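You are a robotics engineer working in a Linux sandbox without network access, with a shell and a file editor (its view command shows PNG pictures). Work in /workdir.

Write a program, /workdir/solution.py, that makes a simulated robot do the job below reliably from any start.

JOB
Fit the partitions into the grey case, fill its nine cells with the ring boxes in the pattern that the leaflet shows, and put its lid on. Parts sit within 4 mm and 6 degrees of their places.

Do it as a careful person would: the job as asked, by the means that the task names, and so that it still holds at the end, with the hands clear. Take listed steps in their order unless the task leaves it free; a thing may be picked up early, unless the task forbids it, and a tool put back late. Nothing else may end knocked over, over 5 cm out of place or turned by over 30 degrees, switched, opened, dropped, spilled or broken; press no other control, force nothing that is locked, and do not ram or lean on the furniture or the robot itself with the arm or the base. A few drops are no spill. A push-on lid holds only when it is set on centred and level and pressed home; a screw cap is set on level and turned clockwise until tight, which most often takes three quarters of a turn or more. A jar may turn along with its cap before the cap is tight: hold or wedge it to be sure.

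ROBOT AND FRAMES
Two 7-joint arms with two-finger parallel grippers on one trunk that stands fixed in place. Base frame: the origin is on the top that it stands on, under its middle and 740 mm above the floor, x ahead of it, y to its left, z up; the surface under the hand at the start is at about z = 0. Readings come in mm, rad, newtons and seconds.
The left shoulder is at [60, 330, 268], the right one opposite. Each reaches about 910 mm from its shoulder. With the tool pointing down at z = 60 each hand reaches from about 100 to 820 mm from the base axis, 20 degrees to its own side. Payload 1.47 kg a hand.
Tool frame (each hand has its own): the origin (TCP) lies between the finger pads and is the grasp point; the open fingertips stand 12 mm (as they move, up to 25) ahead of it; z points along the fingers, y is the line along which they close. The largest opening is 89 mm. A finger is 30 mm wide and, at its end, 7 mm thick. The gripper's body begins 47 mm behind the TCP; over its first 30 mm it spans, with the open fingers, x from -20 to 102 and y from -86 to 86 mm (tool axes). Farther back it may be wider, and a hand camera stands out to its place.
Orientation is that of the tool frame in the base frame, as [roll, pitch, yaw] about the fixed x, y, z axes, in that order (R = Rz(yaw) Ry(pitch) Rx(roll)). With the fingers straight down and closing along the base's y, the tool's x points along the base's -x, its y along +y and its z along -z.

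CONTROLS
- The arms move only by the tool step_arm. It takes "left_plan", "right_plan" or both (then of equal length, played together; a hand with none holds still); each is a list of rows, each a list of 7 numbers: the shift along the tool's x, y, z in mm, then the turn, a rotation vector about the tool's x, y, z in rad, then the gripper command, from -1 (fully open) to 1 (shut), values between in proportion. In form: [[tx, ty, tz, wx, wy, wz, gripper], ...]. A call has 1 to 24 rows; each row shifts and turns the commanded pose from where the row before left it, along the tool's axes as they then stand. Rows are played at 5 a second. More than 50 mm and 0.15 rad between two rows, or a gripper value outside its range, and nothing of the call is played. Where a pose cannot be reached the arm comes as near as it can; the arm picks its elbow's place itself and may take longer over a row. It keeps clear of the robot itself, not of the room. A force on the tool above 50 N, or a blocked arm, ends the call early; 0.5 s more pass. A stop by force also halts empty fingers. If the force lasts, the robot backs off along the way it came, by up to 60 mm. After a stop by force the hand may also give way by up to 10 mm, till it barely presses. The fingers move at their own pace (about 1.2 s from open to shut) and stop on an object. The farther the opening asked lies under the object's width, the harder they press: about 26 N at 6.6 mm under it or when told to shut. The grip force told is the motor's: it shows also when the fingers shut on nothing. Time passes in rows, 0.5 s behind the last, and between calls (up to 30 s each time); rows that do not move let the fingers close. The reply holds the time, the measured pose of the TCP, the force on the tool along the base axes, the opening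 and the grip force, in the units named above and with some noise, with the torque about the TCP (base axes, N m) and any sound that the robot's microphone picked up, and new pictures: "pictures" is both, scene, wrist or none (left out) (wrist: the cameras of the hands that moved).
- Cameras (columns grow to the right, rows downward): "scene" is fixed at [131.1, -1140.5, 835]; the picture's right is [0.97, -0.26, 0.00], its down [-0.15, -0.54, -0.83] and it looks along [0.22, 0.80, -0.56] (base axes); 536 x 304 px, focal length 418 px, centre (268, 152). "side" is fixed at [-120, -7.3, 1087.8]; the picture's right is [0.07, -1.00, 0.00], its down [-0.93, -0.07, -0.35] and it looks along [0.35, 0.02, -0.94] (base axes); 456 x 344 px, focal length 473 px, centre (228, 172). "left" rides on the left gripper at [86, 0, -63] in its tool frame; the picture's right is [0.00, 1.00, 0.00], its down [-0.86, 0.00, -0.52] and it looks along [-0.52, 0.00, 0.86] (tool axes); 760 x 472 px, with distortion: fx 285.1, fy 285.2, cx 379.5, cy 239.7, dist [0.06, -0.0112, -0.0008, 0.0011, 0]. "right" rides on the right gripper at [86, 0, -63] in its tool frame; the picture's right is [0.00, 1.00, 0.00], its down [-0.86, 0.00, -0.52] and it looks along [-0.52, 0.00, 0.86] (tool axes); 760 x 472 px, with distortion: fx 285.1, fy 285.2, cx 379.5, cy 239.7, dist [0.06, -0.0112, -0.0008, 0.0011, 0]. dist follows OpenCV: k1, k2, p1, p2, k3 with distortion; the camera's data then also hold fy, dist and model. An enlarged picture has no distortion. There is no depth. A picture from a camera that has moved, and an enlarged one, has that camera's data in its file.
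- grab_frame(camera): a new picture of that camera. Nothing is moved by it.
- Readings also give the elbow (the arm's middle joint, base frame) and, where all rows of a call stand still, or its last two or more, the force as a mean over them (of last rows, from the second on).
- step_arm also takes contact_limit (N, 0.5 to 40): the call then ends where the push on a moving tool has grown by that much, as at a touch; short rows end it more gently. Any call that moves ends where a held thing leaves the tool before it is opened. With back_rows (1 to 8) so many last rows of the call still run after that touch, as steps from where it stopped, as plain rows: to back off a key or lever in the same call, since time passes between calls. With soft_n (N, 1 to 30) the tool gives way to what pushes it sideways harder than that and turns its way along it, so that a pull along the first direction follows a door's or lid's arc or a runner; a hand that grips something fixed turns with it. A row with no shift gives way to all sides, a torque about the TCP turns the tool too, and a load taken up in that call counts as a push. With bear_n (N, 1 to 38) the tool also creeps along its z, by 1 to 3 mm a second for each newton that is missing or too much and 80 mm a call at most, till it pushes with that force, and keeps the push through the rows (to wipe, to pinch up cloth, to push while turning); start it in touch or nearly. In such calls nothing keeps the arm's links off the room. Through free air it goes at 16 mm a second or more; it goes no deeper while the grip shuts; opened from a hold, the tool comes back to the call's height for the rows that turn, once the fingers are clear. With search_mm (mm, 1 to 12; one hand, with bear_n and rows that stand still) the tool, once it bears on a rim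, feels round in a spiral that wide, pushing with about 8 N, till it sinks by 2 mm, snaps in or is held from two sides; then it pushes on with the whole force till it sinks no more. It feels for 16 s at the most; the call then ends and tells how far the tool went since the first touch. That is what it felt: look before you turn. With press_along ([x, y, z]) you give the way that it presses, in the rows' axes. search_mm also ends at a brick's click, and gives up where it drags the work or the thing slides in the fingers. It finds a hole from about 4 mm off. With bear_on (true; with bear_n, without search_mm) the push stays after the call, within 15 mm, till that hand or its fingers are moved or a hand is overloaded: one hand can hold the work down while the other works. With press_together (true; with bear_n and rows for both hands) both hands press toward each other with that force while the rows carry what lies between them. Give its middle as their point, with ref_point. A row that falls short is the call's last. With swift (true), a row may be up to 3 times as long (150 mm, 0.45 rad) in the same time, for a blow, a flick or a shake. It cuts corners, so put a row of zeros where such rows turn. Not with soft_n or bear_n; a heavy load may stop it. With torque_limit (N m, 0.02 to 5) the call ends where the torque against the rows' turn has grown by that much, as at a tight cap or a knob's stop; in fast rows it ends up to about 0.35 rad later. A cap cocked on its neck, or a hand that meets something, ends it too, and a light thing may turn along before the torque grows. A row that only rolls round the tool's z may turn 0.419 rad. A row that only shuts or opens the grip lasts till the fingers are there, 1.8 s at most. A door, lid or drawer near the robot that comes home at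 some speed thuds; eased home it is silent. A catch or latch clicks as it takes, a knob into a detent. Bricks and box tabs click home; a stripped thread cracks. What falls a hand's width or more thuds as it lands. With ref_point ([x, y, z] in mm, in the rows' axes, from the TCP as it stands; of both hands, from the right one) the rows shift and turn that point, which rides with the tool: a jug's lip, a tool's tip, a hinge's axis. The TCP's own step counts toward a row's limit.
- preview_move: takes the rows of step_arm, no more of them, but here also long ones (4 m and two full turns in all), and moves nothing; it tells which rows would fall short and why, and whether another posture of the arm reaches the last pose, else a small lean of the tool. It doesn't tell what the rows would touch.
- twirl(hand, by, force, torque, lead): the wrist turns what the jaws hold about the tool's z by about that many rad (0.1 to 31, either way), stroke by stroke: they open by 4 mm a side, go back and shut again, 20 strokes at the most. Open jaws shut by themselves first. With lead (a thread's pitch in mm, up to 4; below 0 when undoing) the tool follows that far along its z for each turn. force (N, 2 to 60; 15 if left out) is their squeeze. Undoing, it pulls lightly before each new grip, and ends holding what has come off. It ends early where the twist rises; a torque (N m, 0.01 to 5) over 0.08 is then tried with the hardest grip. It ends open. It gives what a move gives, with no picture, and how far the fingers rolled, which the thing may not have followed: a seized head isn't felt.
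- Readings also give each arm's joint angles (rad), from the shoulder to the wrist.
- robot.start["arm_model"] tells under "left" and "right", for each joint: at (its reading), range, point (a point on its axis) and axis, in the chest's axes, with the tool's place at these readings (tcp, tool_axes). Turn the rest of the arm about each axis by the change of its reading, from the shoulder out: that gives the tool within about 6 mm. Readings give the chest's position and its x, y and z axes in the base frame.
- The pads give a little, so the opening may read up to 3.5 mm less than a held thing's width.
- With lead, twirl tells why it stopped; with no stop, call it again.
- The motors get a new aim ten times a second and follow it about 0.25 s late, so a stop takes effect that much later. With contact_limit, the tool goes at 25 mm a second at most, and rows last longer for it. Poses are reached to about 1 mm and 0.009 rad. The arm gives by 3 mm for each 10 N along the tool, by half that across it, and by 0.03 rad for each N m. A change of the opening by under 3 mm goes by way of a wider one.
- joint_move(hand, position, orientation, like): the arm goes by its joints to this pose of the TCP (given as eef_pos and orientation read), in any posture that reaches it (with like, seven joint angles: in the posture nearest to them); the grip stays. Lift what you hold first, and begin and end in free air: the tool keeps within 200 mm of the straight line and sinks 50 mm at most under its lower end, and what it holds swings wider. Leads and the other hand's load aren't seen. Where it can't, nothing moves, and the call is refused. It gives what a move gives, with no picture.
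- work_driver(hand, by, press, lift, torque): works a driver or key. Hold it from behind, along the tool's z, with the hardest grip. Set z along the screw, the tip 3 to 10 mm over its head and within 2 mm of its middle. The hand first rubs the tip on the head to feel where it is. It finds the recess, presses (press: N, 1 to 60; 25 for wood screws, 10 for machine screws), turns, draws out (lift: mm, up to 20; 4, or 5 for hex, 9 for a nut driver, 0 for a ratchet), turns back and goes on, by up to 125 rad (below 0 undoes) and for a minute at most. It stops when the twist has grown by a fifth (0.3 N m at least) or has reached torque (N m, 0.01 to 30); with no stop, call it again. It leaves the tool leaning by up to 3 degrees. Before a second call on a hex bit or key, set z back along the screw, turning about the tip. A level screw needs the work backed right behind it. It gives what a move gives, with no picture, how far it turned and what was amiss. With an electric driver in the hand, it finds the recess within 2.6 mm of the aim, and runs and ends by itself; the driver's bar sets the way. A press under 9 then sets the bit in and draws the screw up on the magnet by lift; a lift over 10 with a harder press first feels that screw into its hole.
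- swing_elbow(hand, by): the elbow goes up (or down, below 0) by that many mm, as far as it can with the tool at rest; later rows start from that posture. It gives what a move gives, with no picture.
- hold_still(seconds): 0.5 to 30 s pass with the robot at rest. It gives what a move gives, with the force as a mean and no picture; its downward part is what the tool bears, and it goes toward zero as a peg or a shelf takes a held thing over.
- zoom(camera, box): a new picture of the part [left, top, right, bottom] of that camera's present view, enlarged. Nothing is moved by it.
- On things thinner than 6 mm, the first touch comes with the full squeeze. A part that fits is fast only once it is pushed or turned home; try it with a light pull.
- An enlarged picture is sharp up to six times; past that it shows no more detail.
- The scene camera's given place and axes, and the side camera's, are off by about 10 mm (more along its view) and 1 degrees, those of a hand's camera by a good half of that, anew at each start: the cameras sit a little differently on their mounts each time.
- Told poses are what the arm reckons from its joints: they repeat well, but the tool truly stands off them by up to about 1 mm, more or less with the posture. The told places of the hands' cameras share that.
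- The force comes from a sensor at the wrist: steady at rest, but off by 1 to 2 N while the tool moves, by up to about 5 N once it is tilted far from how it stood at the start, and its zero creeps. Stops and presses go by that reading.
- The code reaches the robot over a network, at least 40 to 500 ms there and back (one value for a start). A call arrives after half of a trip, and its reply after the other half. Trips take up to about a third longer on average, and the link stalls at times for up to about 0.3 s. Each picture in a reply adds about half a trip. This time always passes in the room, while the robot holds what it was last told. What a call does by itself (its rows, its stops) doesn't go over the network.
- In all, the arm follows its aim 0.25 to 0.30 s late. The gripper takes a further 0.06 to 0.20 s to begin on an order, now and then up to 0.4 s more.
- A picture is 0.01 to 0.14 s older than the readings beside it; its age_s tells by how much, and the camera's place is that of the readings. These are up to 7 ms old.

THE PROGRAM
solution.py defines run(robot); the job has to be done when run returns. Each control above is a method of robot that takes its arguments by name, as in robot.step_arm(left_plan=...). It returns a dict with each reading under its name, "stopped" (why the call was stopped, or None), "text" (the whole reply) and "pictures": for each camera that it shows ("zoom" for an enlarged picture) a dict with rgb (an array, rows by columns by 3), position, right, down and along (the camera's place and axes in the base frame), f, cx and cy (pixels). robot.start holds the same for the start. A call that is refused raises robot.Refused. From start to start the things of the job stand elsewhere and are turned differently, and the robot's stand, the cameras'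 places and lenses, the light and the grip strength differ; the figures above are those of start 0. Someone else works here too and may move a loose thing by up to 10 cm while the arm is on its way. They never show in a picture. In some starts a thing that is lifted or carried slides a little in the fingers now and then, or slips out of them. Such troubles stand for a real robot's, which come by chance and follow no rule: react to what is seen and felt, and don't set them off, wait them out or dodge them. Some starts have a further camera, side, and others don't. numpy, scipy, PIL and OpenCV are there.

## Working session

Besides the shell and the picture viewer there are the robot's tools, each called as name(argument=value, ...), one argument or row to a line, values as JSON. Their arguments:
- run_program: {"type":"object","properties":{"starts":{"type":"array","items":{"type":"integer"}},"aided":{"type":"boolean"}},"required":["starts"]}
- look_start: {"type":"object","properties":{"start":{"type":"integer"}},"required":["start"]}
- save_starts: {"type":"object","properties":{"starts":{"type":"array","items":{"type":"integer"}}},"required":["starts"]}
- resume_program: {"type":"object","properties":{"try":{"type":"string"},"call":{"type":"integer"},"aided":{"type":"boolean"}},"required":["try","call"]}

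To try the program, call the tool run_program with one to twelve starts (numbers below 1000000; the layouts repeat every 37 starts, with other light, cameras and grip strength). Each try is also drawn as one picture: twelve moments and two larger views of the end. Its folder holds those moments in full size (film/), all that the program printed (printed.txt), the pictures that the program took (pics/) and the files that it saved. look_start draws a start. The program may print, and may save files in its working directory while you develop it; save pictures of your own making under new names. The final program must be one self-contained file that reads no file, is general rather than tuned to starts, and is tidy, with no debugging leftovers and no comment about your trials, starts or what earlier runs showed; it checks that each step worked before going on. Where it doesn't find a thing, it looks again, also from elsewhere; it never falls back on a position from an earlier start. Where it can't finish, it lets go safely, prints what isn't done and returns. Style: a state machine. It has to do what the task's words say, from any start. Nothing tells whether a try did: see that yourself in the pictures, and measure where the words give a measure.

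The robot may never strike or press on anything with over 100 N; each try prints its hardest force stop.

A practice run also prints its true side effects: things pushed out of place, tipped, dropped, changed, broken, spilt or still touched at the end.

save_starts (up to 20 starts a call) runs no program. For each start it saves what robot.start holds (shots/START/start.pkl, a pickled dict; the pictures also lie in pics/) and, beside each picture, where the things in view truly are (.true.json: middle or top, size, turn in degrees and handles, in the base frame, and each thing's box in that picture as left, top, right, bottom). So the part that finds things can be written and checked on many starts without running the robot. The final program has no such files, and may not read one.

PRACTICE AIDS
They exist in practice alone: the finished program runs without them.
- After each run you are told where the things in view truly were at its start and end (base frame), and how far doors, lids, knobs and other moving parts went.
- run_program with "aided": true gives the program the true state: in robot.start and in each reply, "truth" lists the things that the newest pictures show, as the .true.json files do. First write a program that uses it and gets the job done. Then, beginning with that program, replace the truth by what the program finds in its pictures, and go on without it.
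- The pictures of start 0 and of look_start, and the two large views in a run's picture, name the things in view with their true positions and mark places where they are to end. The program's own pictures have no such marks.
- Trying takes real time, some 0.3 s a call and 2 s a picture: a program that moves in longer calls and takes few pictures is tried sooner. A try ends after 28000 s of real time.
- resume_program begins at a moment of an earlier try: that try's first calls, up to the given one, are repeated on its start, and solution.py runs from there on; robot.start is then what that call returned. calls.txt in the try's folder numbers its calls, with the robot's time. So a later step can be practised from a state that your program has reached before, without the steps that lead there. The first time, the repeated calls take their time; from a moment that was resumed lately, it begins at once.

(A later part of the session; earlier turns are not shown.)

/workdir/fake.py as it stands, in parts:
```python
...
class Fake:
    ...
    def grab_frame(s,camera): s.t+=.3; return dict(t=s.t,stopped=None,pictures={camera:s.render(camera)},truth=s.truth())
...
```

```bash
cd /workdir && cat src/m_*.py
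```

```text
# ---------------------------------------------------------------- the job

ALL_ROUND = np.radians(np.arange(0, 360, 45))
CLEARANCE = 9.0
IN_HOLDER = np.array([3.0, 3.0, 1.5, 0.004, 0.004, 0.01])


class Job:
    """The state machine. Each state is a method that gives the next one; after a Trouble, recover takes over."""

    def __init__(self, robot):
        readings = dict(robot.start)
        self.robot = robot
        self.arms = [Arm(robot, name, readings) for name in ("right", "left")]  # the one in use comes first
        self.table = Table()
        self.survey = None
        self.room_views = []
        self.seat, self.transfer = None, None
        self.held = None  # the pose of the part in the hand, in the tool frame
        self.shunned = []
        self.troubles = 0

    def run(self):
        state = self.find_case
        while state is not None:
            try:
                state = state()
            except (Trouble, self.robot.Refused) as trouble:
                print(f"{state.__name__}: {trouble}")
                self.troubles += 1
                state = self.recover if self.troubles < 40 else self.finish
                if self.troubles > 43:
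                    break
        left = [str(seat) for seat in self.table.seats if seat.part is None]
        print("Not done: " + "; ".join(left) if left else "The case is packed and its lid is on.")

    # ------------------------------------------------------------ what the states use

    @property
    def arm(self):
        return self.arms[0]

    def use(self, arm):
        """Gets the other arm out of the way."""
        self.arms.sort(key=lambda other: other is not arm)
        self.park(self.arms[1])

    def park(self, arm):
        if np.abs(arm.joints - arm.parking).max() > 0.3:
            self.travel(arm, arm.parking)

    def travel(self, arm, joints):
        carried = self.transfer.part if self.held is not None else None
        for retry in range(4):
            space = space_for(arm, self.arms[self.arm is arm], self.table, without=carried)
            way = space.route(arm.joints, joints, retry) or []
            try:
                for leg in [leg for a, b in zip([arm.joints] + way, way) for leg in arm.legs(a, b)]:
                    if not arm.joint_move(leg):
                        raise Trouble(f"the {arm.name} arm was stopped on its way")
                    if np.abs(arm.joints - leg).max() > 0.5:
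                        break
            except self.robot.Refused:
                continue
            if apart(arm.pose, arm.chain.tool(joints))[0] < 10:
                return
        raise Trouble(f"no way was found for the {arm.name} arm")

    def look(self):
        return View(self.robot.grab_frame(camera=self.arm.name)["pictures"][self.arm.name], self.arm)

    def look_from_above(self, point, heights=(240, 170, 320), arms=None):
        """A view of the point by the arm that gets there more easily; None if neither does."""
        for height in heights:
            options = [(*viewpoint(arm, other, self.table, point, height, ALL_ROUND), arm)
                       for arm, other in itertools.permutations(self.arms) if arm in (arms or self.calibrated)]
            cost, joints, arm = min(options, key=lambda option: option[0] + 2 * (option[2] is not self.arm))
            if joints is not None:
                self.use(arm)
                self.travel(arm, joints)
                return self.look()
        return None

    @property
    def calibrated(self):
        return [arm for arm in self.arms if arm.calibrated]

    def note_room(self, views):
        """Finds the walls and the leaflet; views of a calibrated camera count for more."""
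        self.room_views += views
        doubt = [0 if view.arm.calibrated else 1 for view in self.room_views]
        self.table.reach = np.max([table_reach(view) - 20 * less for view, less in zip(self.room_views, doubt)], 0)
        feet = [(*find_leaflet(view, self.table.reach[0]), less) for view, less in zip(self.room_views, doubt)]
        self.table.leaflet = max(feet, key=lambda foot: foot[0] * (1 - 0.15 * foot[2]))[1]

    def note_parts(self, view, kinds=tuple(HALF)):
        self.survey.note(view)
        self.table.reach = np.maximum(self.table.reach, table_reach(view))
        found = parts_in(view, self.table, view.eye, min(520, 1.5 * view.eye[2]), kinds)
        self.table.note(found)
        return found

    def note_case(self, view, blocks=()):
        """Measures the case anew where enough of its rim shows."""
        tall = [block for part in self.table.parts if part.kind == "box" for block in part.blocks]
        fit = Fit([view], case_edges, self.table.case, IN_HOLDER, (7, 3, 2), tall + list(blocks))
        if fit.quality(25) > 0.6:
            self.table.set_case(levelled(fit.pose @ pose(UP * CASE_RIM), 0))
        return fit.quality(25) > 0.6

    def measure(self, view, part, near=True):
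        """The pose of a part that should stand where it was last seen, or None."""
        if part.kind == "box":
            found = [box for box in find_boxes(view, Sheet(part.pose[:3, 3] * (1, 1, 0), 35, 1.5), part.pose[2, 3])
                     if box.colour == part.colour and apart(box.pose, part.pose)[0] < 25]
            if not found:
                return None
            place = resting(view, found[0].pose, part.half, part.half[2] + CASE_FLOOR * self.table.in_case(part.pose[:3, 3]))
        elif part.kind == "lid":
            place = fit_lid(view, part.pose, (5, 5, 5, 0.03, 0.03, 0.03))
            place = None if place is None else resting(view, place, part.half, part.half[2])
        else:
            place = fit_partition(view, part.kind, part.pose, (4, 3, 0, 0, 0, 0.02))
        return None if place is None else turned_like(place, part.pose)

    def measure_held(self, view):
        """The pose of the part in the hand: it can have slid along the pads and turned between them."""
        part, expected = self.transfer.part, view.tool @ self.held
        closing = np.abs(view.tool[:3, 1] @ expected[:3, :3]) > 0.7
        loose = np.r_[np.where(closing, 1.0, 4.0), np.where(closing, 0.06, 0.012)]
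        if part.kind == "box":
            return fit_held_box(view, part.colour, expected, loose)
        if part.kind == "lid":
            return fit_lid(view, expected, loose)
        return fit_partition(view, part.kind, expected, (4, 1, 0, 0, 0, 0.015))

    def check_grip(self):
        if abs(self.arm.width - self.transfer.grasp.width + 0.5) > min(4.0, 0.6 * self.transfer.grasp.width):
            raise Trouble(f"the {self.transfer.part} is not between the fingers")

    def lose(self, part):
        self.survey.suspect(part.pose[:3, 3])
        self.table.forget(part)

    def goal(self):
        """Where the part in the hand is to go, by the newest measure of the case."""
        return turned_like(self.table.case @ self.seat.local, self.transfer.goal)

    def tool_for(self, place):
        return place @ inverse(self.held)

    def lower(self, *places, limit):
        """Takes the held part through the poses and on till it is felt to stand; tells how high above the last it is."""
        self.arm.glide(*map(self.tool_for, places), self.tool_for(raised(places[-1], -5)), step=4, contact_limit=limit)
        self.check_grip()
        return (self.arm.pose @ self.held)[2, 3] - places[-1][2, 3]

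    def let_go(self):
        arm, transfer = self.arm, self.transfer
        if self.held is not None:
            transfer.part.pose = arm.pose @ self.held
        self.held, arm.load = None, arm.load[:0]
        arm.grip(transfer.grasp.release)
        arm.glide(raised(arm.aim, 60), step=15)

    def in_place(self, seat, place):
        off = inverse(self.table.case @ seat.local) @ turned_like(place, self.table.case @ seat.local)
        slack = 1.0 if seat.tries < 3 else 1.25
        height, tilt = {"box": (3.0, 0.07), "lid": (3.0, 0.03)}.get(seat.kind, (4.0, 0.045))
        return (np.linalg.norm(off[:2, 3]) < 3.1 * slack and abs(off[2, 3]) < height * slack
                and abs(yaw_of(off)) < 0.075 * slack and tilt_of(off) < tilt * slack)

    # ------------------------------------------------------------ states: getting to know the table

    def find_case(self):
        views = [View(self.robot.start["pictures"][arm.name], arm) for arm in self.arms]
        self.note_room(views)
        fit = find_case(views, least=45)
        for x, y in ((330, 0), (330, 300), (330, -250), (330, 520), (520, 150), (150, 150)):
            if fit is None:
                view = self.look_from_above(np.array([x, y, 0.0]), (360, 420), self.arms)
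                if view is not None:
                    self.note_room([view])
                    fit = find_case([view])
        if fit is None:
            print("The case was not found.")
            return self.finish
        self.table.set_case(fit.start)
        self.survey = Survey(self.table)
        return self.calibrate

    def calibrate(self):
        """Each camera looks at the case from several sides to learn how it truly sits on its hand."""
        for arm in [arm for arm in self.arms if not arm.calibrated]:
            middle = self.table.case[:3, 3] + UP * CASE_RIM
            views, fits = [], []
            for yaw, aside, height in ((0, -85, 260), (0, 85, 260), (math.pi / 2, 0, 235), (-math.pi / 2, 0, 235)):
                other = self.arms[self.arm is arm]
                cost, joints = viewpoint(arm, other, self.table, middle, height, yaw + np.array([0, -0.35, 0.35]), aside)
                if joints is not None:
                    self.use(arm)
                    self.travel(arm, joints)
                    views.append(self.look())
                    fits += [fit for fit in [find_case(views[-1:])] if fit is not None]
            if len(fits) >= 3 - (self.troubles > 2):
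                joint = calibrate(fits)
                arm.calibrated = joint.quality(150) > 0.7
                if arm.calibrated:
                    self.table.set_case(joint.pose)
                    self.note_room(views[:2])
                    for view in views:
                        self.note_parts(view)
                else:
                    arm.mount_error = np.zeros(6)
        if not self.calibrated:
            raise Trouble("no camera got enough views of the case")
        return self.choose

    def search(self):
        self.seat.searches += 1
        view = self.look_from_above(self.survey.next_spot(self.seat))
        if view is not None:
            self.note_parts(view)
        return self.choose

    # ------------------------------------------------------------ states: one part

    def choose(self):
        """Plans the next part in the leaflet's order; one that makes trouble waits for the others of its kind."""
        open_seats = [seat for seat in self.table.seats if seat.part is None]
        stage = [seat for seat in open_seats if seat.kind == open_seats[0].kind and seat.tries < 10 and seat.searches < 14]
        for self.seat in sorted(stage, key=lambda seat: seat.tries // 3):
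            self.transfer = None
            loose = [part for part in self.table.parts if self.seat.takes(part) and not self.table.seat_of(part)]
            goal = self.table.case @ self.seat.local
            near = [part for part in loose if apart(part.pose, goal)[0] < 28]
            if near and self.in_place(self.seat, near[0].pose):
                self.seat.part = near[0]
                return self.choose
            for part in near or loose:
                limit = self.transfer.cost if self.transfer else math.inf
                self.transfer = best_transfer(self.arms, self.table, part, both_ways(goal), self.shunned, limit) or self.transfer
            if self.transfer:
                return self.inspect if self.seat.kind == "lid" else self.approach
            if self.seat.searches < 3:
                return self.search
        return self.search if stage else self.finish

    def inspect(self):
        """Before the lid goes on: are all nine boxes still in their places?"""
        self.use(self.transfer.arm)
        unchecked = [seat for seat in self.table.seats if seat.kind == "box"]
        for height in (170, 230):
            view = self.look_from_above(self.table.case[:3, 3] + UP * CASE_RIM, (height, 290), [self.arm]) if unchecked else None
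            if view is not None:
                self.note_case(view)
                for seat in list(unchecked):
                    place = self.measure(view, seat.part)
                    if place is not None:
                        unchecked.remove(seat)
                        seat.part.pose = place
                        seat.part = seat.part if self.in_place(seat, place) else None
        for seat in unchecked:
            self.lose(seat.part)
        return self.approach if all(seat.part for seat in self.table.seats if seat.kind != "lid") else self.choose

    def approach(self):
        """Goes over the part and makes sure of where it and its neighbours stand."""
        transfer, part = self.transfer, self.transfer.part
        self.use(transfer.arm)
        if abs(self.arm.opening - transfer.grasp.opening) > 0.5:
            self.arm.grip(transfer.grasp.opening)
        self.travel(self.arm, transfer.over_part)
        view = self.look()
        place = self.measure(view, part)
        if place is None:
            self.lose(part)
        self.note_parts(view, ("box", part.kind) if place is None else ("box",))
        if place is None:
            raise Trouble(f"the {part} is not where it was")
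        part.pose, part.seen_from = place, np.linalg.norm(place[:3, 3] - view.eye)
        distance, angle = apart(place, transfer.origin)
        pick, grasp = place @ transfer.grasp.local, transfer.grasp
        if distance > 10 or angle > 0.15 or finger_gap(pick, (grasp.opening, grasp.width), self.table.things(part)) < 0.5:
            raise Trouble(f"the {part} or its neighbour stands otherwise than was thought")
        return self.reach

    def reach(self):
        """Lowers the open fingers round the part, and looks whether it is still there."""
        arm, part = self.arm, self.transfer.part
        pick = part.pose @ self.transfer.grasp.local
        if not arm.glide(raised(pick, 40), pick, step=10, contact_limit=6):
            raise Trouble(f"the fingers did not get down to the {part}")
        view = self.look()
        place = fit_held_box(view, part.colour, part.pose, (3, 3, 0, 0, 0, 0.05)) if part.kind == "box" else self.measure(view, part)
        if place is None and self.seat.tries < 2 or place is not None and not np.allclose(apart(place, part.pose), 0, atol=(3.5, 0.1)):
            raise Trouble(f"the {part} is no longer between the fingers")
        return self.grasp

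    def grasp(self):
        arm, transfer = self.arm, self.transfer
        arm.grip(0)
        self.check_grip()
        transfer.origin = transfer.part.pose
        self.held = transfer.grasp.squared(inverse(arm.pose) @ transfer.part.pose)
        arm.load = moved_balls(self.held, block_balls(transfer.part.half))
        lifted = arm.glide(raised(arm.aim, 62), step=10, contact_limit=15)
        self.check_grip()
        if not lifted:
            raise Trouble(f"the {transfer.part} did not come up freely")
        return self.carry

    def carry(self):
        self.travel(self.arm, self.transfer.over_goal)
        self.check_grip()
        return self.line_up

    def line_up(self):
        """Holds the part just over its place and measures both in one picture, till they are in line."""
        part = self.transfer.part
        height = {"box": 43, "lid": 25}.get(part.kind, CASE_RIM - CASE_FLOOR) + CLEARANCE
        for _ in range(3):
            hover = self.tool_for(raised(self.goal(), height))
            if not self.arm.glide(hover, step=10, contact_limit=6):
                raise Trouble(f"the {part} could not be brought over its place")
            view = self.look()
            place = self.measure_held(view)
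            if place is not None:
                self.held = inverse(view.tool) @ place
            part.pose = view.tool @ self.held
            if part.kind != "lid":
                self.note_case(view, part.blocks)
            if np.allclose(apart(self.tool_for(raised(self.goal(), height)), hover), 0, atol=(5, 0.06)):
                break
        return {"box": self.set_box, "lid": self.set_lid}.get(part.kind, self.set_partition)

    def set_partition(self):
        """One end goes in first, clear of its wall; pushed toward that wall, the other end clears its own."""
        half, goal = self.transfer.part.half, self.goal()
        low_end = -1 if self.seat.tries % 2 else 1

        def entry(along, height, slope):
            return goal @ pose((low_end * along, 0, height - half[2]), rot((0, low_end * slope / half[0], 0))) @ pose(UP * half[2])

        rim = CASE_RIM - CASE_FLOOR
        gap = self.lower(entry(-1.4, rim + CLEARANCE, 4.5), entry(-1.4, rim - 1, 4.5), entry(0.7, rim - 1, 4.5),
                         entry(0.7, rim - 7, 0), entry(0, rim - 10, 0), goal, limit=8)
        for along in (0, 1.5, -1.5):
            if 3 < gap < rim - 6:
                gap = self.lower(entry(along, gap + 1, 0), entry(along, gap - 6, 0), goal, limit=10)
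        if gap >= rim - 6:
            return self.try_again
        return self.release

    def set_box(self):
        return self.release if self.lower(raised(self.goal(), 30), self.goal(), limit=5) < 6 else self.try_again

    def set_lid(self):
        return self.release if self.lower(raised(self.goal(), 18), self.goal(), limit=16) < 3 else self.try_again

    def try_again(self):
        """The part stopped short of its place: up again, still held, for a new look."""
        self.seat.tries += 1
        if self.seat.tries % 4 == 0:
            raise Trouble(f"the {self.transfer.part} does not go into its place")
        self.arm.glide(raised(self.arm.aim, 20), step=10)
        return self.line_up

    def release(self):
        self.let_go()
        return self.verify

    def verify(self):
        """Looks whether the part sits in its place; if not, it is taken up again from where it is."""
        part, goal = self.transfer.part, self.goal()
        part.pose = goal
        if part.kind in ("long", "short"):
            aside = (self.table.case[:3, 3] - goal[:3, 3]) * (1, 1, 0)
            self.arm.glide(shifted(self.arm.aim, 60 * aside / np.linalg.norm(aside)), step=20)
        view = self.look()
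        if part.kind != "lid":
            self.note_case(view)
        place = self.measure(view, part) if part.kind in ("box", "lid") else fit_seated_partition(view, part.kind, self.goal())
        if place is None:
            self.lose(part)
            raise Trouble(f"the {part} is not to be seen in its place")
        part.pose = place
        if not self.in_place(self.seat, place):
            raise Trouble(f"the {part} does not sit right")
        self.seat.part = part
        return self.choose

    # ------------------------------------------------------------ states: trouble, and the end

    def recover(self):
        """Frees the hand: a part that is still held goes back to where it was taken from, a lost one is looked for."""
        if not self.calibrated:
            return self.calibrate if self.survey else self.find_case
        arm, transfer, lost = self.arm, self.transfer, False
        if transfer is not None:
            self.seat.tries += 1
            self.shunned.append((transfer.arm, transfer.origin @ transfer.grasp.local))
        if self.held is not None and arm.width < 0.4 * transfer.grasp.width:
            transfer.part.pose, lost = transfer.origin, self.carried_off()
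            if lost:
                self.table.forget(transfer.part)
                self.survey.suspect(arm.pose[:3, 3])
            self.held, arm.load = None, arm.load[:0]
        if self.held is not None:
            self.put_back()
        elif arm.pose[2, 3] < 100:
            if transfer is not None and arm.opening < transfer.grasp.width:
                arm.grip(transfer.grasp.opening)
            arm.glide(raised(arm.aim, 125 - arm.pose[2, 3]), step=15)
        return self.search if lost else self.choose

    def carried_off(self):
        return np.linalg.norm((self.arm.pose @ self.held - self.transfer.origin)[:2, 3]) > 15

    def put_back(self):
        arm, transfer = self.arm, self.transfer
        if self.carried_off():
            arm.glide(raised(arm.aim, max(5, 115 - arm.pose[2, 3])), step=10)
            self.travel(arm, transfer.over_part)
        self.lower(raised(transfer.origin, min(40, (arm.pose @ self.held - transfer.origin)[2, 3])), transfer.origin, limit=5)
        self.let_go()

    def finish(self):
        if self.held is not None:
            if self.troubles > 41:
                self.lower(levelled(self.arm.pose @ self.held, self.transfer.part.half[2]), limit=5)
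                self.let_go()
            else:
                self.put_back()
        for arm in self.arms:
            self.park(arm)
        return None


def run(robot):
    Job(robot).run()
```

```bash
cd /workdir && sed -n 1,150p runs/014_start49/printed.txt | cut -c1-330; ls runs/014_start49 runs/014_start49/film
```

```text
[0s #0] find_case
    case [ 361.6 -106.6    0. ] yaw -0.0 tilt 0.0 leaflet [493.2 -53.8   0. ] yaw 6.0 tilt 0.0 reach [720.3 461.5] [('right', False, array([0., 0., 0., 0., 0., 0.])), ('left', False, array([0., 0., 0., 0., 0., 0.]))]
[0s #0] calibrate
    pic 0 call 3 tool [ 343.1 -190.9  260.8]
    pic 1 call 5 tool [343.3 -19.7 261.1]
    pic 2 call 7 tool [ 365.2 -116.8  236.3]
    pic 3 call 9 tool [366.9 -98.  235.6]
    saw 7, known 7
      blue ring box [265.4  51.4  20. ] err [ 0.4 -0.6  0. ] yaw 0.4
      yellow ring box [344.1  94.6  20. ] err [-0.9 -0.4  0. ] yaw 1.0
      lid [ 532.8 -424.3   14. ] err [ 2.8 -0.3  0. ] yaw 0.4
      long partition [ 264.4 -364.4   17. ] err [1.4 0.6 0. ] yaw 0.2
      long partition [ 230.7 -364.7   17. ] err [1.7 0.3 0. ] yaw 0.2
      short partition [ 298.4 -364.2   17. ] err [1.4 0.8 0. ] yaw 0.3
      short partition [ 331.8 -355.2   17. ] err [1.8 1.8 0. ] yaw 0.1
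    saw 6, known 10
      blue ring box [265.7  51.8  20. ] err [ 0.7 -0.2  0. ] yaw 0.3
      green ring box [439.3 251.4  20. ] err [-0.7  0.4  0. ] yaw 0.1
      red ring box [398.1 326.5  20. ] err [-0.9  0.5  0. ] yaw -0.3
      cream ring box [355.  180.9  20. ] err [-1.  -0.1  0. ] yaw 0.3
      yellow ring box [344.5  94.9  20. ] err [-0.5 -0.1  0. ] yaw 0.9
      lid [ 532.8 -424.7   14. ] err [ 2.8 -0.7  0. ] yaw 0.4
    saw 3, known 12
      blue ring box [122.4 -44.7  20. ] err [ 0.4 -0.7  0. ] yaw 0.2
      blue ring box [265.3  52.5  20. ] err [0.3 0.5 0. ] yaw -0.3
      green ring box [ 207.  -146.1   20. ] err [ 1.  -0.1  0. ] yaw -0.3
    saw 4, known 12
      blue ring box [265.5  51.5  20. ] err [ 0.5 -0.5  0. ] yaw 0.1
      blue ring box [121.7 -44.8  20. ] err [-0.3 -0.8  0. ] yaw -0.4
      green ring box [ 206.3 -146.2   20. ] err [ 0.3 -0.2  0. ] yaw -0.4
      lid [ 531.7 -422.8   14. ] err [1.7 1.2 0. ] yaw 0.5
    pic 4 call 12 tool [ 346.7 -193.6  260.6]
    pic 5 call 14 tool [318.6 -34.7 260.5]
    pic 6 call 16 tool [ 360.8 -118.6  235.9]
    pic 7 call 18 tool [ 370.5 -102.   235.6]
    saw 7, known 12
      blue ring box [266.   50.6  20. ] err [ 1.  -1.4  0. ] yaw 0.2
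      yellow ring box [345.3  93.8  20. ] err [ 0.3 -1.2  0. ] yaw 0.9
      lid [ 531.1 -426.4   14. ] err [ 1.1 -2.4  0. ] yaw 0.2
      long partition [ 229.4 -365.6   17. ] err [ 0.4 -0.6  0. ] yaw 0.0
      long partition [ 263.3 -365.7   17. ] err [ 0.3 -0.7  0. ] yaw -0.0
      short partition [ 297.2 -365.9   17. ] err [ 0.2 -0.9  0. ] yaw -0.1
      short partition [ 330.5 -357.6   17. ] err [ 0.5 -0.6  0. ] yaw -0.1
    saw 5, known 13
      blue ring box [266.1  50.7  20. ] err [ 1.1 -1.3  0. ] yaw 0.2
      red ring box [224.3 169.   20. ] err [ 0.3 -1.   0. ] yaw 0.3
      red ring box [400.4 326.8  20. ] err [1.4 0.8 0. ] yaw -0.2
      cream ring box [356.5 180.2  20. ] err [ 0.5 -0.8  0. ] yaw -0.1
      yellow ring box [345.3  93.5  20. ] err [ 0.3 -1.5  0. ] yaw 0.3
    saw 3, known 13
      blue ring box [122.1 -44.8  20. ] err [ 0.1 -0.8  0. ] yaw -0.5
      blue ring box [266.   51.2  20. ] err [ 1.  -0.8  0. ] yaw -0.1
      green ring box [ 206.3 -146.6   20. ] err [ 0.3 -0.6  0. ] yaw -0.6
    saw 4, known 13
      blue ring box [123.2 -44.9  20. ] err [ 1.2 -0.9  0. ] yaw -0.6
      green ring box [ 206.4 -146.4   20. ] err [ 0.4 -0.4  0. ] yaw -0.5
      blue ring box [266.5  50.4  20. ] err [ 1.5 -1.6  0. ] yaw -0.2
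      lid [ 531.5 -428.    14. ] err [ 1.5 -4.   0. ] yaw 0.3
    case [ 365.5 -111.1    0. ] yaw -0.1 tilt 0.0 leaflet [493.4 -45.2   0. ] yaw 6.0 tilt 0.0 reach [743.6 481.8] [('left', True, array([-4.6,  1.2,  1.5, -0.2,  0.4,  0.3])), ('right', True, array([-1.2, -4.5, -0.8, -0.6, -0. , -0.4]))]
    cpu 22.5
[42s #18] choose
    -> long partition at (28, 0) in the case: left cost 2.7 from [ 263.3 -365.7   17. ] yaw -90.0 tilt 0.0 grasp [-12.    0.   21.7] w 3 open 14.0 tilt 0
[42s #18] approach
    pic 8 call 21 tool [ 263.5 -354.   114.2]
    measure long partition: [ 263.  -365.2   17. ] yaw -90.2 tilt 0.0 err [ 0.  -0.2  0. ] yaw -0.2
    saw 0, known 13
[57s #21] reach
    pic 9 call 23 tool [ 263.8 -353.1   39.1]
    measure long partition: [ 263.4 -365.1   17. ] yaw -90.1 tilt 0.0 err [ 0.4 -0.1  0. ] yaw -0.1
[61s #23] grasp
[65s #25] carry
[68s #26] line_up
    pic 10 call 28 tool [394.4 -99.1  68. ]
    held: [ 393.5 -111.1   45.9] yaw -89.9 tilt 0.2 err [ 0.5 -0.1 -0.1] yaw 0.1 vs expected [-0.2 -0.7  0. ] yaw 0.1 tilt 0.0
    case ok True moved [0.1 0.5] 0.02 err [ 0.7 -0.6] -0.04
[69s #28] set_partition
    #29 stopped step_arm: stopped in row 15 (left hand): the force on the tool changed by as much as was asked; the commanded pose now lies on the row's line, as far along as the tool got pos [394.3 -98.5  35.9] F [-0.3  0.2  1.1] w 2.7
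    lowered: gap -0.2 F [-0.3  0.2  1.1] T [ 8. -1.  1.]
[73s #29] release
[76s #31] verify
    pic 11 call 33 tool [334.8 -99.   96.1]
    case ok True moved [ 0.2 -0.7] -0.10 err [-0.2 -0.3] -0.13
    in_place True: [ 0.5 -0.7 -0.7] yaw -0.2 tilt 0.4
[77s #33] choose
    -> long partition at (-28, 0) in the case: left cost 3.4 from [ 229.4 -365.6   17. ] yaw -90.0 tilt 0.0 grasp [-12.    0.   21.7] w 3 open 14.0 tilt 0
[77s #33] approach
    pic 12 call 36 tool [ 230.4 -353.5  113.6]
    measure long partition: [ 229.1 -365.1   17. ] yaw -90.2 tilt 0.0 err [ 0.1 -0.1  0. ] yaw -0.2
    saw 0, known 13
[81s #36] reach
    pic 13 call 38 tool [ 229.5 -353.4   39.2]
    measure long partition: [ 229.4 -365.    17. ] yaw -90.0 tilt 0.0 err [ 0.4 -0.   0. ] yaw -0.0
[85s #38] grasp
    #40 stopped step_arm: stopped in row 6 (left hand): the held thing left the tool; the commanded pose is now the measured one pos [ 229.7 -352.6   77.8] F [ 0.2  0.4 -0.5] w 0.0
grasp: the long partition is not between the fingers
[89s #40] recover
[92s #42] choose
    -> long partition at (-28, 0) in the case: left cost 4.3 from [ 229.1 -365.1   17. ] yaw -90.2 tilt 0.0 grasp [ 7.1 -0.  24.6] w 3 open 14.0 tilt 14
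[92s #42] approach
    pic 14 call 44 tool [ 228.8 -373.   117. ]
    measure long partition: [ 229.7 -366.2   17. ] yaw -90.3 tilt 0.0 err [ 0.7 -2.2  0. ] yaw -0.3
    saw 0, known 13
[96s #44] reach
    pic 15 call 46 tool [ 229.3 -373.8   41.4]
    measure long partition: [ 229.5 -366.4   17. ] yaw -90.3 tilt 0.0 err [ 0.5 -2.4  0. ] yaw -0.3
[100s #46] grasp
[104s #48] carry
[108s #49] line_up
    pic 16 call 51 tool [ 339.1 -104.5   70.4]
    held: [ 338.3 -111.7   46.4] yaw 89.7 tilt 0.4 err [ 0.3 -0.7  0.4] yaw -0.3 vs expected [-0.4  0.8  0. ] yaw -0.1 tilt 0.0
    case ok True moved [ 0.  -0.1] 0.04 err [-0.2 -0.4] -0.09
[110s #51] set_partition
    #52 stopped step_arm: stopped in row 15 (left hand): the force on the tool changed by as much as was asked; the commanded pose now lies on the row's line, as far along as the tool got pos [ 338.1 -103.9   37.7] F [-0.3  0.6 -0.1] w 3.1
    lowered: gap -0.3 F [-0.3  0.6 -0.1] T [-7. -5.  0.]
[114s #52] release
[117s #54] verify
    pic 17 call 56 tool [ 399.3 -103.7   97.6]
    case ok True moved [0. 0.] 0.02 err [-0.2 -0.4] -0.07
    in_place True: [-0.6  0.1  0.9] yaw -0.1 tilt 0.7
[118s #56] choose
    -> short partition at (0, 34) in the case: right cost 2.7 from [ 330.5 -357.6   17. ] yaw -90.1 tilt 0.0 grasp [ 0.   0.  21.7] w 3 open 14.0 tilt 0
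[118s #56] approach
    #57 stopped joint_move: stopped (left hand): the arm was blocked (forearm on something outside); the commanded pose is now the measured one pos [484.7 349.5 498.7] F [ 0.2  0.1 -0.1] w 8.2
approach: the left arm was stopped on its way
[125s #57] recover
[125s #57] choose
    -> short partition at (0, 34) in the case: right cost 2.0 from [ 330.5 -357.6   17. ] yaw -90.1 tilt 0.0 grasp [ 0.   0.  21.7] w 3 open 14.0 tilt 0
[125s #57] approach
    pic 18 call 60 tool [ 331.6 -357.4  113.1]
    measure short partition: [ 331.1 -356.5   17. ] yaw -90.0 tilt 0.0 err [1.1 0.5 0. ] yaw -0.0
    saw 0, known 13
[129s #60] reach
    pic 19 call 62 tool [ 332.1 -356.2   38.9]
    measure short partition: [ 332.2 -356.1   17. ] yaw -89.7 tilt 0.0 err [2.2 0.9 0. ] yaw 0.3
[134s #62] grasp
[138s #64] carry
[140s #65] line_up
    pic 20 call 67 tool [366.4 -77.3  67.6]
    held: [366.1 -76.8  46.1] yaw 0.1 tilt 0.2 err [0.1 1.2 0.1] yaw 0.1 vs expected [-0.1  0.5 -0. ] yaw 0.2 tilt 0.0
    case ok True moved [-0.1  1.8] 0.23 err [-0.2  1.3] 0.16
[142s #67] set_partition
    #68 stopped step_arm: stopped in row 17 (right hand): the force on the tool changed by as much as was asked; the commanded pose now lies on the row's line, as far along as the tool got pos [365.9 -75.5  35.5] F [-0.3 -0.1  1. ] w 2.7
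    lowered: gap 0.0 F [-0.3 -0.1  1. ] T [ 2. -2. -1.]
[146s #68] release
[148s #70] verify
    pic 21 call 72 tool [ 366.1 -135.9   95.7]
    case ok True moved [ 0.1 -0. ] 0.08 err [0.8 0.3] 0.25
    in_place True: [ 0.1 -0.   1.3] yaw 0.0 tilt 0.1
[150s #72] choose
    -> short partition at (0, -34) in the case: right cost 2.6 from [ 297.2 -365.9   17. ] yaw -90.1 tilt 0.0 grasp [ 0.   0.  21.7] w 3 open 14.0 tilt 0
runs/014_start49:
calls.txt
film
film.png
log2.pkl
pics
printed.txt
solution.py

runs/014_start49/film:
00_0s.png
01_37s.png
02_68s.png
03_90s.png
04_115s.png
05_150s.png
06_183s.png
07_235s.png
08_294s.png
09_367s.png
10_429s.png
11_505s.png
```

```bash
cd /workdir && cat dev.py tools.py; cat fake.py; sed -n 45,65p runs/014_start49/calls.txt | cut -c1-400
```

```text
import os; os.environ['OMP_NUM_THREADS']='1'; os.environ['OPENBLAS_NUM_THREADS']='1'
from tools import *
import time,sys
src('abcdefghijklmnop',g=globals())
np.set_printoptions(precision=2,suppress=True,linewidth=200)
RUNS=['009_start0','010_start2','010_start6','010_start7','010_start15','010_start16','010_start20']
_s=load(0)[0]
MOUNT=inverse(pose(_s['left_eef_pos'],Rotation.from_euler('xyz',_s['left_orientation']).as_matrix()))@camera_pose(_s['pictures']['left'])
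class FakeArm:
    def __init__(s,name): s.name=name; s.gains=None; s.mount_error=np.zeros(6); s.mount=MOUNT
def views(run,cal=True):
    arms={h:FakeArm(h) for h in ('left','right')}; L=runlog(run)
    if cal and os.path.exists(f'/workdir/runs/{run}/cal.pkl'):
        for h,m in pickle.load(open(f'/workdir/runs/{run}/cal.pkl','rb')).items(): arms[h].mount_error=m
    for r in L:
        a=arms[r['arm']]
        def mk(r=r,a=a):
            a.pose=r['tool']; a.width=r['width']; return View(dict(r['cam'],rgb=pic(r['file'])['rgb']),a)
        r['view']=mk
        if a.gains is None: mk()
    return L
def start_views(i):
    s,T=load(i); out=[]
    for h in ('left','right'):
        a=FakeArm(h); a.pose=pose(s[h+'_eef_pos'],Rotation.from_euler('xyz',s[h+'_orientation']).as_matrix()); a.width=88.8
        out.append(View(s['pictures'][h],a))
    return out,T
def true_part(x):
    n=x['name']; c=x['centre']; a=math.radians(x['yaw'])
    if 'partition' in n: return Part(n.split()[0],flat_pose(*c,a))
    if 'ring box' in n: return Part('box',flat_pose(*c,a),n.split()[0])
    if 'window lid' in n: return Part('lid',flat_pose(c[0],c[1],c[2]-10,a))
def true_case(T):
    for x in T:
        if x['name']=='trade case': return flat_pose(*x['centre'][:2],0,math.radians(x['yaw']+90))
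def u8(x): return np.clip(x,0,255).astype(np.uint8)
def tile(ims,cols,name,sc=1):
    ims=[cv2.resize(u8(i),None,fx=sc,fy=sc,interpolation=cv2.INTER_AREA if sc<1 else cv2.INTER_CUBIC) for i in ims]
    while len(ims)%cols: ims.append(ims[0]*0)
    save(name,np.vstack([np.hstack(ims[i:i+cols]) for i in range(0,len(ims),cols)]))
def draw(fit,view=None,sc=2):
    view=view or fit.views[0]
    im=cv2.resize(u8(view.rgb*1.2),None,fx=sc,fy=sc,interpolation=cv2.INTER_CUBIC)
    for v,e,pts,px,n in fit.found:
        if v is not view or not len(pts): continue
        m=view.pixels(apply(fit.pose,pts))
        for a,b in zip(m,px):
            P=lambda p:tuple(int(round(((x+.5)*sc-.5)*4)) for x in p)
            cv2.circle(im,P(a),5,(255,0,255),-1,cv2.LINE_AA,2)
            if np.isfinite(b[0]): cv2.circle(im,P(b),5,(0,255,255),-1,cv2.LINE_AA,2)
    return im

def views2(run):
    d='/workdir/runs/'+run
    L=pickle.load(open(d+'/log2.pkl','rb'))
    F=[f[:-5] for f in sorted(glob.glob(d+'/pics/*.json'),key=lambda f:int(os.path.basename(f).split('_')[0])) if 'true' not in f and not os.path.basename(f).startswith('000')]
    assert len(F)==len(L),(len(F),len(L))
    last={r['arm']:r['mount_error'] for r in L}
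    for r,f in zip(L,F):
        def mk(r=r,f=f,cal=True):
            a=FakeArm(r['arm']); a.mount=r['mount']; a.gains=r['gains']; a.width=r['width']; a.mount_error=last[r['arm']].copy()*cal
            t=r['told']
            return View(dict(rgb=pic(f)['rgb'],position=t[:3,3],right=t[:3,0],down=t[:3,1],along=t[:3,2],f=r['focal'][0],fy=r['focal'][1],cx=r['centre'][0],cy=r['centre'][1],dist=r['dist']),a)
        r['view']=mk; r['file']=f
    return L
import pickle, json, glob, numpy as np, cv2
def load(i):
    s=pickle.load(open(f'/workdir/shots/{i}/start.pkl','rb'))
    th={}
    T=[]
    for f in glob.glob(f'/workdir/shots/{i}/pics/*.true.json'):
        for t in json.load(open(f))['things']:
            k=(t['name'],tuple(t['centre']))
            if k not in th:
                th[k]=t; T.append(t)
    return s,T
def save(name,rgb):
    cv2.imwrite('/workdir/tmp/'+name, cv2.cvtColor(np.ascontiguousarray(rgb),cv2.COLOR_RGB2BGR))
def proj(cam,P):
    P=np.asarray(P,float); d=P-np.asarray(cam['position'])
    z=d@np.asarray(cam['along']); z=np.where(z<1,np.nan,z)
    x=d@np.asarray(cam['right'])/z; y=d@np.asarray(cam['down'])/z
    if 'dist' in cam:
        k1,k2,p1,p2,k3=cam['dist']; r2=x*x+y*y; r2=np.where(r2>3.2,np.nan,r2); k=1+k1*r2+k2*r2**2+k3*r2**3
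        x,y=x*k+2*p1*x*y+p2*(r2+2*x*x), y*k+p1*(r2+2*y*y)+2*p2*x*y
    return np.stack([cam['f']*x+cam['cx'],cam.get('fy',cam['f'])*y+cam['cy']],-1)
def warp(cam,O,U,V,w,h):
    u,v=np.meshgrid(np.arange(w),np.arange(h))
    P=np.asarray(O)+u[...,None]*np.asarray(U)+v[...,None]*np.asarray(V)
    q=np.nan_to_num(proj(cam,P),nan=-10).astype(np.float32)
    return cv2.remap(cam['rgb'],q[...,0],q[...,1],cv2.INTER_CUBIC)
def pic(path):
    c=json.load(open(path+'.json')); c['rgb']=cv2.cvtColor(cv2.imread(path+'.png'),cv2.COLOR_BGR2RGB)
    for k in ('position','right','down','along'): c[k]=np.array(c[k])
    return c
def runlog(run):
    import os
    d='/workdir/runs/'+run
    L=pickle.load(open(d+'/log.pkl','rb'))
    F=[(f[:-5],json.load(open(f))) for f in sorted(glob.glob(d+'/pics/*.json')) if 'true' not in f and not os.path.basename(f).startswith('000')]
    F=[f for f in F if 'zoom' not in f[0]]
    assert len(F)==len(L),(len(F),len(L))
    for r,(f,j) in zip(L,F): r['file']=f
    return L
def src(*names,g=None):
    for f in sorted(glob.glob('/workdir/src/*.py')):
        if f.split('/')[-1][0] in names[0]: exec(compile(open(f).read(),f,'exec'),g)
def sub(f,a,b,n=1):
    s=open('/workdir/src/'+f).read(); assert s.count(a)>=1,(f,a); assert n==0 or s.count(a)==n,(f,a,s.count(a)); open('/workdir/src/'+f,'w').write(s.replace(a,b))
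"""Offline stand-in for the robot: kinematics, crude contacts, ray-cast pictures. For logic tests only."""
import os; os.environ['OMP_NUM_THREADS']='1'; os.environ['OPENBLAS_NUM_THREADS']='1'
import sys,copy,io,contextlib
from tools import load,save
G={}
import glob
for f in sorted(glob.glob('/workdir/src/[a-m]_*.py'))+['/workdir/tail.py']: exec(compile(open(f).read(),f,'exec'),globals())
cv2.setNumThreads(1)
def col(name,g,i=0):
    r,b=TINTS[name][i]; return np.array([(g+3)*math.exp(r)-3,g,(g+3)*math.exp(b)-3])
BOXC=dict(red=col('red',55,1),green=col('green',95,1),blue=col('blue',80,1),yellow=col('yellow',160,1),cream=col('cream',190,1))
class Refused(Exception): pass
class Fake:
    Refused=Refused
    def __init__(s,i,seed=0,p_slip=0,p_move=0,p_drop=0):
        s.rng=np.random.default_rng(seed); s.p_slip,s.p_move,s.p_drop=p_slip,p_move,p_drop
        st,T=load(i); s.start=dict(st); s.t=0; s.parts=[]; s.events=[]
        s.case=flat_pose(315,390,0,0); s.leaf=None
        for x in T:
            n,c,a=x['name'],x['centre'],math.radians(x['yaw'])
            if 'partition' in n: s.parts.append(Part(n.split()[0],flat_pose(*c,a)))
            if 'ring box' in n: s.parts.append(Part('box',flat_pose(*c,a),n.split()[0]))
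            if n=='window lid': s.parts.append(Part('lid',flat_pose(c[0],c[1],14,a)))
            if n=='trade case': s.case=flat_pose(*c[:2],0,a+math.pi/2)
            if n=='case leaflet': s.leaf=flat_pose(*c[:2],0,a+math.pi/2)@pose((-94,0,0))
        if s.leaf is None: s.leaf=flat_pose(315+150,390+90,0,0)
        s.rack=flat_pose(*np.mean([p.pose[:2,3] for p in s.parts if p.kind in('long','short')],0),0,0)
        s.far,s.left=s.case[0,3]+377,s.case[1,3]+595
        s.ch={h:Chain(st['arm_model'][h],st['chest position']) for h in('left','right')}
        s.q={h:np.array(st[h+'_joint angles']) for h in s.ch}; s.w={h:88.8 for h in s.ch}; s.held={h:None for h in s.ch}
        told={h:pose(st[h+'_eef_pos'],Rotation.from_euler('xyz',st[h+'_orientation']).as_matrix()) for h in s.ch}
        s.mount={h:inverse(told[h])@camera_pose(st['pictures'][h]) for h in s.ch}
        s.err={h:nudge(s.rng.normal(0,1,6)*(3,3,4,.006,.006,.006)) for h in s.ch}
        s.pic={h:st['pictures'][h] for h in s.ch}; s.rays={}
        for h,p in s.pic.items():
            u,v=np.meshgrid(np.arange(760),np.arange(472))
            f=cv2.undistortPoints(np.stack([u,v],-1).reshape(-1,1,2).astype(float),np.array([[p['f'],0,p['cx']],[0,p['fy'],p['cy']],[0,0,1]]),np.array(p['dist']))[:,0]
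            s.rays[h]=np.column_stack([f,np.ones(len(f))]).reshape(472,760,3).astype(np.float32)
        s.start.update(s.reply()); s.start['pictures']={h:s.render(h) for h in s.ch}; s.start['truth']=s.truth()
    def tool(s,h): return s.ch[h].tool(s.q[h])
    def truth(s):
        nm=lambda p:{'box':f'{p.colour} ring box','lid':'window lid'}.get(p.kind,p.kind+' partition')
        return [dict(name=nm(p),centre=p.pose[:3,3]+UP*10*(p.kind=='lid'),yaw=math.degrees(yaw_of(p.pose))) for p in s.parts]+[dict(name='trade case',centre=s.case[:3,3],yaw=math.degrees(yaw_of(s.case))-90)]
    def reply(s,stopped=None):
        r=dict(t=s.t,stopped=stopped)
        for h in s.ch:
            T=s.tool(h); r.update({h+'_eef_pos':T[:3,3].round(1),h+'_orientation':Rotation.from_matrix(T[:3,:3]).as_euler('xyz'),h+'_joint angles':s.q[h].copy(),h+'_grip_width':round(s.w[h],1),h+'_contact_force':np.zeros(3),h+'_wrist_torque':np.zeros(3)})
        return r
    def leaf_block(s): return (s.leaf@pose(matrix=rot((0,LEAFLET_LEAN,0)))@pose((2,0,154)),np.array([2,210,154.]))
    def scene(s):
        B=[(pose((s.far-1000,s.left-2000,-20)),np.array([1000,2000,20.]),col('table',100),None),(pose((s.far+50,0,0)),np.array([50,3000,3000.]),np.array([165,167,180.]),None),(pose((0,s.left+50,0)),np.array([3000,50,3000.]),np.array([165,167,180.]),None)]
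        B+=[(*b,col('grey',150),None) for b in tray_blocks(s.case,CASE_HALF,3,26)]+[(s.case,np.r_[CASE_HALF-1,3],col('grey',190,1),None)]
        B+=[(*b,col('wood',75,2),None) for b in tray_blocks(s.case,HOLDER_HALF,10,12)]+[(s.rack,np.array([68,58,6.]),col('wood',70,2),None),(*s.leaf_block(),col('grey',190,1),None)]
        for p in s.parts:
            if p.kind=='box': B.append((p.pose,p.half,BOXC[p.colour],p.colour))
            elif p.kind=='lid':
                B+=[(p.pose@pose((x,y,13)),np.array([a,b,1]),col('grey',125),None) for x,y,a,b in frame_patch(107-16.5,89-16.5,16.5)]
                B+=[(p.pose@pose((x,y,0)),np.array([a,b,13.9]),col('grey',125),None) for x,y,a,b in frame_patch(105,87,2)]
                B+=[(p.pose@pose((0,0,14)),np.array([7,89,.3]),col('red',65,1),None),(*p.blocks[1],col('red',65,1),None)]
            else: B.append((p.pose,p.half,col('card',150,1),None))
        for h in s.ch:
            T=s.tool(h); z=tip_reach(s.w[h])
            for sd in(1,-1): B+=[(T@pose((0,sd*(s.w[h]/2+3.5),z-20)),np.array([15,3.5,20]),np.array([22,22,22.]),None),(T@pose((0,sd*(s.w[h]/2+10),z-45)),np.array([12,8,25]),np.array([22,22,22.]),None)]
        return B
    def render(s,h):
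        told=s.tool(h)@s.mount[h]; cam=told@s.err[h]; p=s.pic[h]
        depth=np.full((472,760),1e9,np.float32); img=np.full((472,760,3),90,np.float32)
        for P,half,c,tex in s.scene():
            L=inverse(P)@cam; cs=apply(inverse(L),np.array(list(itertools.product((1,-1),repeat=3)))*half)
            if (cs[:,2]<1).all(): continue
            sl=(slice(None),slice(None))
            if (cs[:,2]>1).all():
                n=np.clip(cs[:,:2]/cs[:,2:],-3,3); px=np.vstack([n,n*(1+0.06*np.minimum((n*n).sum(1,keepdims=True),2))])*p['f']+(p['cx'],p['cy'])
                lo=np.clip(px.min(0)-12,0,(760,472)).astype(int); hi=np.clip(px.max(0)+12,0,(760,472)).astype(int)
                if (hi<=lo).any(): continue
                sl=(slice(lo[1],hi[1]),slice(lo[0],hi[0]))
            r=s.rays[h][sl]; R=L[:3,:3].astype(np.float32); o=L[:3,3].astype(np.float32); half=half.astype(np.float32)
            d=[r[...,0]*R[k,0]+r[...,1]*R[k,1]+R[k,2]+1e-9 for k in range(3)]
            en=[(-np.sign(d[k])*half[k]-o[k])/d[k] for k in range(3)]; lv=[(np.sign(d[k])*half[k]-o[k])/d[k] for k in range(3)]
            t=np.maximum(np.maximum(en[0],en[1]),en[2]); hit=(t<np.minimum(np.minimum(lv[0],lv[1]),lv[2]))&(t>1)&(t<depth[sl])
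            if not hit.any(): continue
            top=(t==en[2])[hit]; sh=np.where(top,1,np.where((t==en[0])[hit],.7,.6)) if half[2]<100 else np.ones(len(top))
            C=c*sh[:,None]
            if tex:
                x,y=np.abs(o[0]+t*d[0])[hit],np.abs(o[1]+t*d[1])[hit]; fp=(t[hit]/285)
                ink_=np.maximum(np.clip(.5+(.6-np.abs(np.maximum(x-21.5,y-14.5)))/fp,0,1),np.clip(.5+(1-x/5.8-y/6.8)*4.4/fp,0,1))*top*(o[2]>0)
                C=C+(np.array([110,85,40.] if tex in('cream','yellow') else [225,185,90.])-C)*ink_[:,None]
            img[sl][hit]=C; depth[sl][hit]=t[hit]
        img=np.clip(cv2.GaussianBlur(img,(0,0),.6)+s.rng.normal(0,1.5,img.shape),0,255).astype(np.uint8); s.last=img
        return dict(p,rgb=img,position=told[:3,3],right=told[:3,0],down=told[:3,1],along=told[:3,2])
    def grab_frame(s,camera): s.t+=.3; return dict(t=s.t,stopped=None,pictures={camera:s.render(camera)},truth=s.truth())
    def level(s,p):
        loc=apply(inverse(s.case),p.pose[:3,3])
        if (np.abs(loc[:2])<CASE_HALF).all(): return 31 if p.kind=='lid' else p.half[2]+3
        return p.half[2]+6*bool(p.kind in('long','short') and (np.abs(p.pose[:2,3]-s.rack[:2,3])<70).all())
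    def note(s,x): s.events.append(x); print('    !! '+x)
    def touching(s,h):
        T=s.tool(h); hp=s.held[h] and s.held[h][0]
        tb=Table(); tb.case=s.case; tb.parts=s.parts
        balls=moved_balls(T,tool_balls(s.w[h]))
        if block_gap(np.vstack([balls,arm_balls(s.ch[h],s.q[h])[0][0]]),[s.leaf_block()])<0: s.note('LEAFLET HIT')
        if hp and hp.pose[2,3]<s.level(hp)-.01: return True
        if block_gap(balls,tb.things(hp))<-.7: return True
    def carry(s,h):
        if s.held[h]: s.held[h][0].pose=s.tool(h)@s.held[h][1]
    def drop(s,h,scatter=0):
        p=s.held[h][0]; s.held[h]=None; p.pose=levelled(p.pose,s.level(p))
        if scatter: s.shove(p,scatter)
    def shove(s,p,r):
        for k in range(200):
            a=s.rng.uniform(0,7); new=shifted(p.pose,(r+k/2)*np.array([math.cos(a),math.sin(a),0]))@flat_pose(0,0,0,s.rng.normal(0,.3)); new[2,3]=p.half[2]
            tb=Table(); tb.case=s.case; tb.parts=s.parts; tb.leaflet=s.leaf
            if block_gap(moved_balls(new,block_balls(p.half)),tb.things(p)[1:]+tb.leaflet_blocks()+[(s.case,np.r_[HOLDER_HALF,50]),(s.rack,np.array([70,60,50]))])>8 and np.hypot(new[0,3]-60,abs(new[1,3])-330)>110: p.pose=new; return
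    def step_arm(s,left_plan=None,right_plan=None,contact_limit=None,**kw):
        h='left' if left_plan else 'right'; rows=np.array(left_plan or right_plan); aim=s.tool(h); s.t+=.7
        assert len(rows)<=24 and np.linalg.norm(rows[:,:3],axis=1).max()<=50 and np.linalg.norm(rows[:,3:6],axis=1).max()<=.15
        if not s.held[h] and len(rows)>5 and rows[:,2].sum()>40 and s.rng.random()<s.p_move:
            p=min(s.parts,key=lambda p:apart(p.pose,aim)[0])
            if p.kind in('box','lid') and s.level(p)==p.half[2]: s.shove(p,60); s.note(f'moved {p} to {p.pose[:2,3]}')
        slip=s.held[h] and rows[:,2].sum()<-50 and s.rng.random()<s.p_slip
        for k,row in enumerate(rows):
            s.t+=.2; want=(1-row[6])/2*88.8
            if s.held[h] and want>s.w[h]: s.drop(h)
            if not s.held[h]:
                T=s.tool(h); old=s.w[h]; s.w[h]=want
                for p in s.parts if want<old else []:
                    loc=inverse(T)@p.pose; P,half=p.blocks[-1]; half=np.array([34,11,10]) if p.kind=='lid' else half
                    ax=np.abs(loc[1,:3]).argmax()
                    if want<2*half[ax]<old+1 and block_gap(np.array([[*apply(T,(x,0,tip_reach(2*half[ax])-3)),0] for x in(-12,0,12)]),[(P,half)])<0:
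                        fix=np.cross(loc[:3,ax]*np.sign(loc[1,ax]),(0,1,0)); loc=pose(loc[:3,3]*(1,0,1),rot(fix)@loc[:3,:3])
                        s.held[h]=(p,loc); s.w[h]=2*half[ax]-.3; break
            n=max(1,int(np.linalg.norm(row[:3])/(1 if contact_limit and aim[2,3]<75 else 10)))
            for j in range(1,n+1):
                q=s.ch[h].follow(s.q[h],aim@nudge(row[:6]*j/n))
                if q is None: s.note('out of reach'); return s.reply()
                before=s.tool(h)[2,3]; s.q[h]=q; s.carry(h)
                if s.touching(h) and (s.tool(h)[2,3]<before-.05 or not contact_limit and s.tool(h)[2,3]<before+.05 and row[:6].any()):
                    if not contact_limit: s.note('HARD CONTACT')
                    return s.reply('contact')
            aim=aim@nudge(row[:6])
            if slip and k==3: s.note(f'slip {s.held[h][0]}'); s.drop(h); s.w[h]=0; return s.reply('the held thing left the tool')
        return s.reply()
    def joint_move(s,hand,position,orientation,like):
        h=hand; q0=s.q[h]; q1=np.array(like); s.t+=1+np.abs(q1-q0).max()
        drop=s.held[h] and s.held[h][0].kind=='box' and s.rng.random()<s.p_drop
        for k,q in enumerate(line_points(q0,q1,.1)):
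            s.q[h]=q; s.carry(h)
            if s.touching(h): s.note('HIT in joint_move'); return s.reply('contact')
            if drop and k==3: s.note(f'dropped {s.held[h][0]}'); s.drop(h,20); s.w[h]=0; return s.reply('the held thing left the tool')
        return s.reply()
    def verdict(s):
        ok=0
        for seat in seats_in_order():
            g=s.case@seat.local
            ok+=any(seat.takes(p) and np.allclose(apart(turned_like(p.pose,g),g),0,atol=(4,.105)) for p in s.parts)
        return ok
def one(i,**kw):
    f=Fake(i,**kw); buf=io.StringIO(); t0=time.time(); spy=Spy(f); LOG.clear(); job=DevJob(spy)
    with contextlib.redirect_stdout(buf):
        try: job.run()
        except Exception: print(traceback.format_exc()); f.events.append('CRASH')
    open(f'/workdir/tmp/fake{i}.txt','w').write(buf.getvalue())
    tr=[l for l in buf.getvalue().split('\n') if l and l[0] not in ' [']
    print(i,'seated',f.verdict(),f't {f.t:.0f} pics {spy.pics} real {time.time()-t0:.0f}',f.events[:8],tr[:8],flush=True)
    return f,job
if __name__=='__main__':
    kw=eval('dict('+sys.argv[2]+')') if len(sys.argv)>2 else {}
    for i in eval(sys.argv[1]): f,job=one(i,**kw)
    save('fake.png',f.start['pictures']['right']['rgb'])
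45 100.0 s step_arm
46 100.1 s grab_frame
47 101.4 s step_arm
48 104.4 s step_arm
49 108.5 s joint_move
50 109.9 s step_arm
51 110.0 s grab_frame
52 114.0 s step_arm
53 115.3 s step_arm
54 116.7 s step_arm
55 118.1 s step_arm
56 118.1 s grab_frame
57 124.7 s joint_move
58 126.8 s step_arm
59 129.4 s joint_move
60 129.4 s grab_frame
61 133.7 s step_arm
62 133.7 s grab_frame
63 135.2 s step_arm
64 138.4 s step_arm
65 140.1 s joint_move
```

```bash
cd /workdir && cat > solution.py <<'E'
import numpy as np
def run(robot):
    s=robot.start
    for k,v in s.items():
        if k not in ('pictures','arm_model','truth'): print(k,v)
    robot.grab_frame(camera='scene')
    try: robot.grab_frame(camera='side')
    except Exception as e: print(e)
    robot.grab_frame(camera='left')
    robot.grab_frame(camera='right')
E
```

```text
(no output)
```

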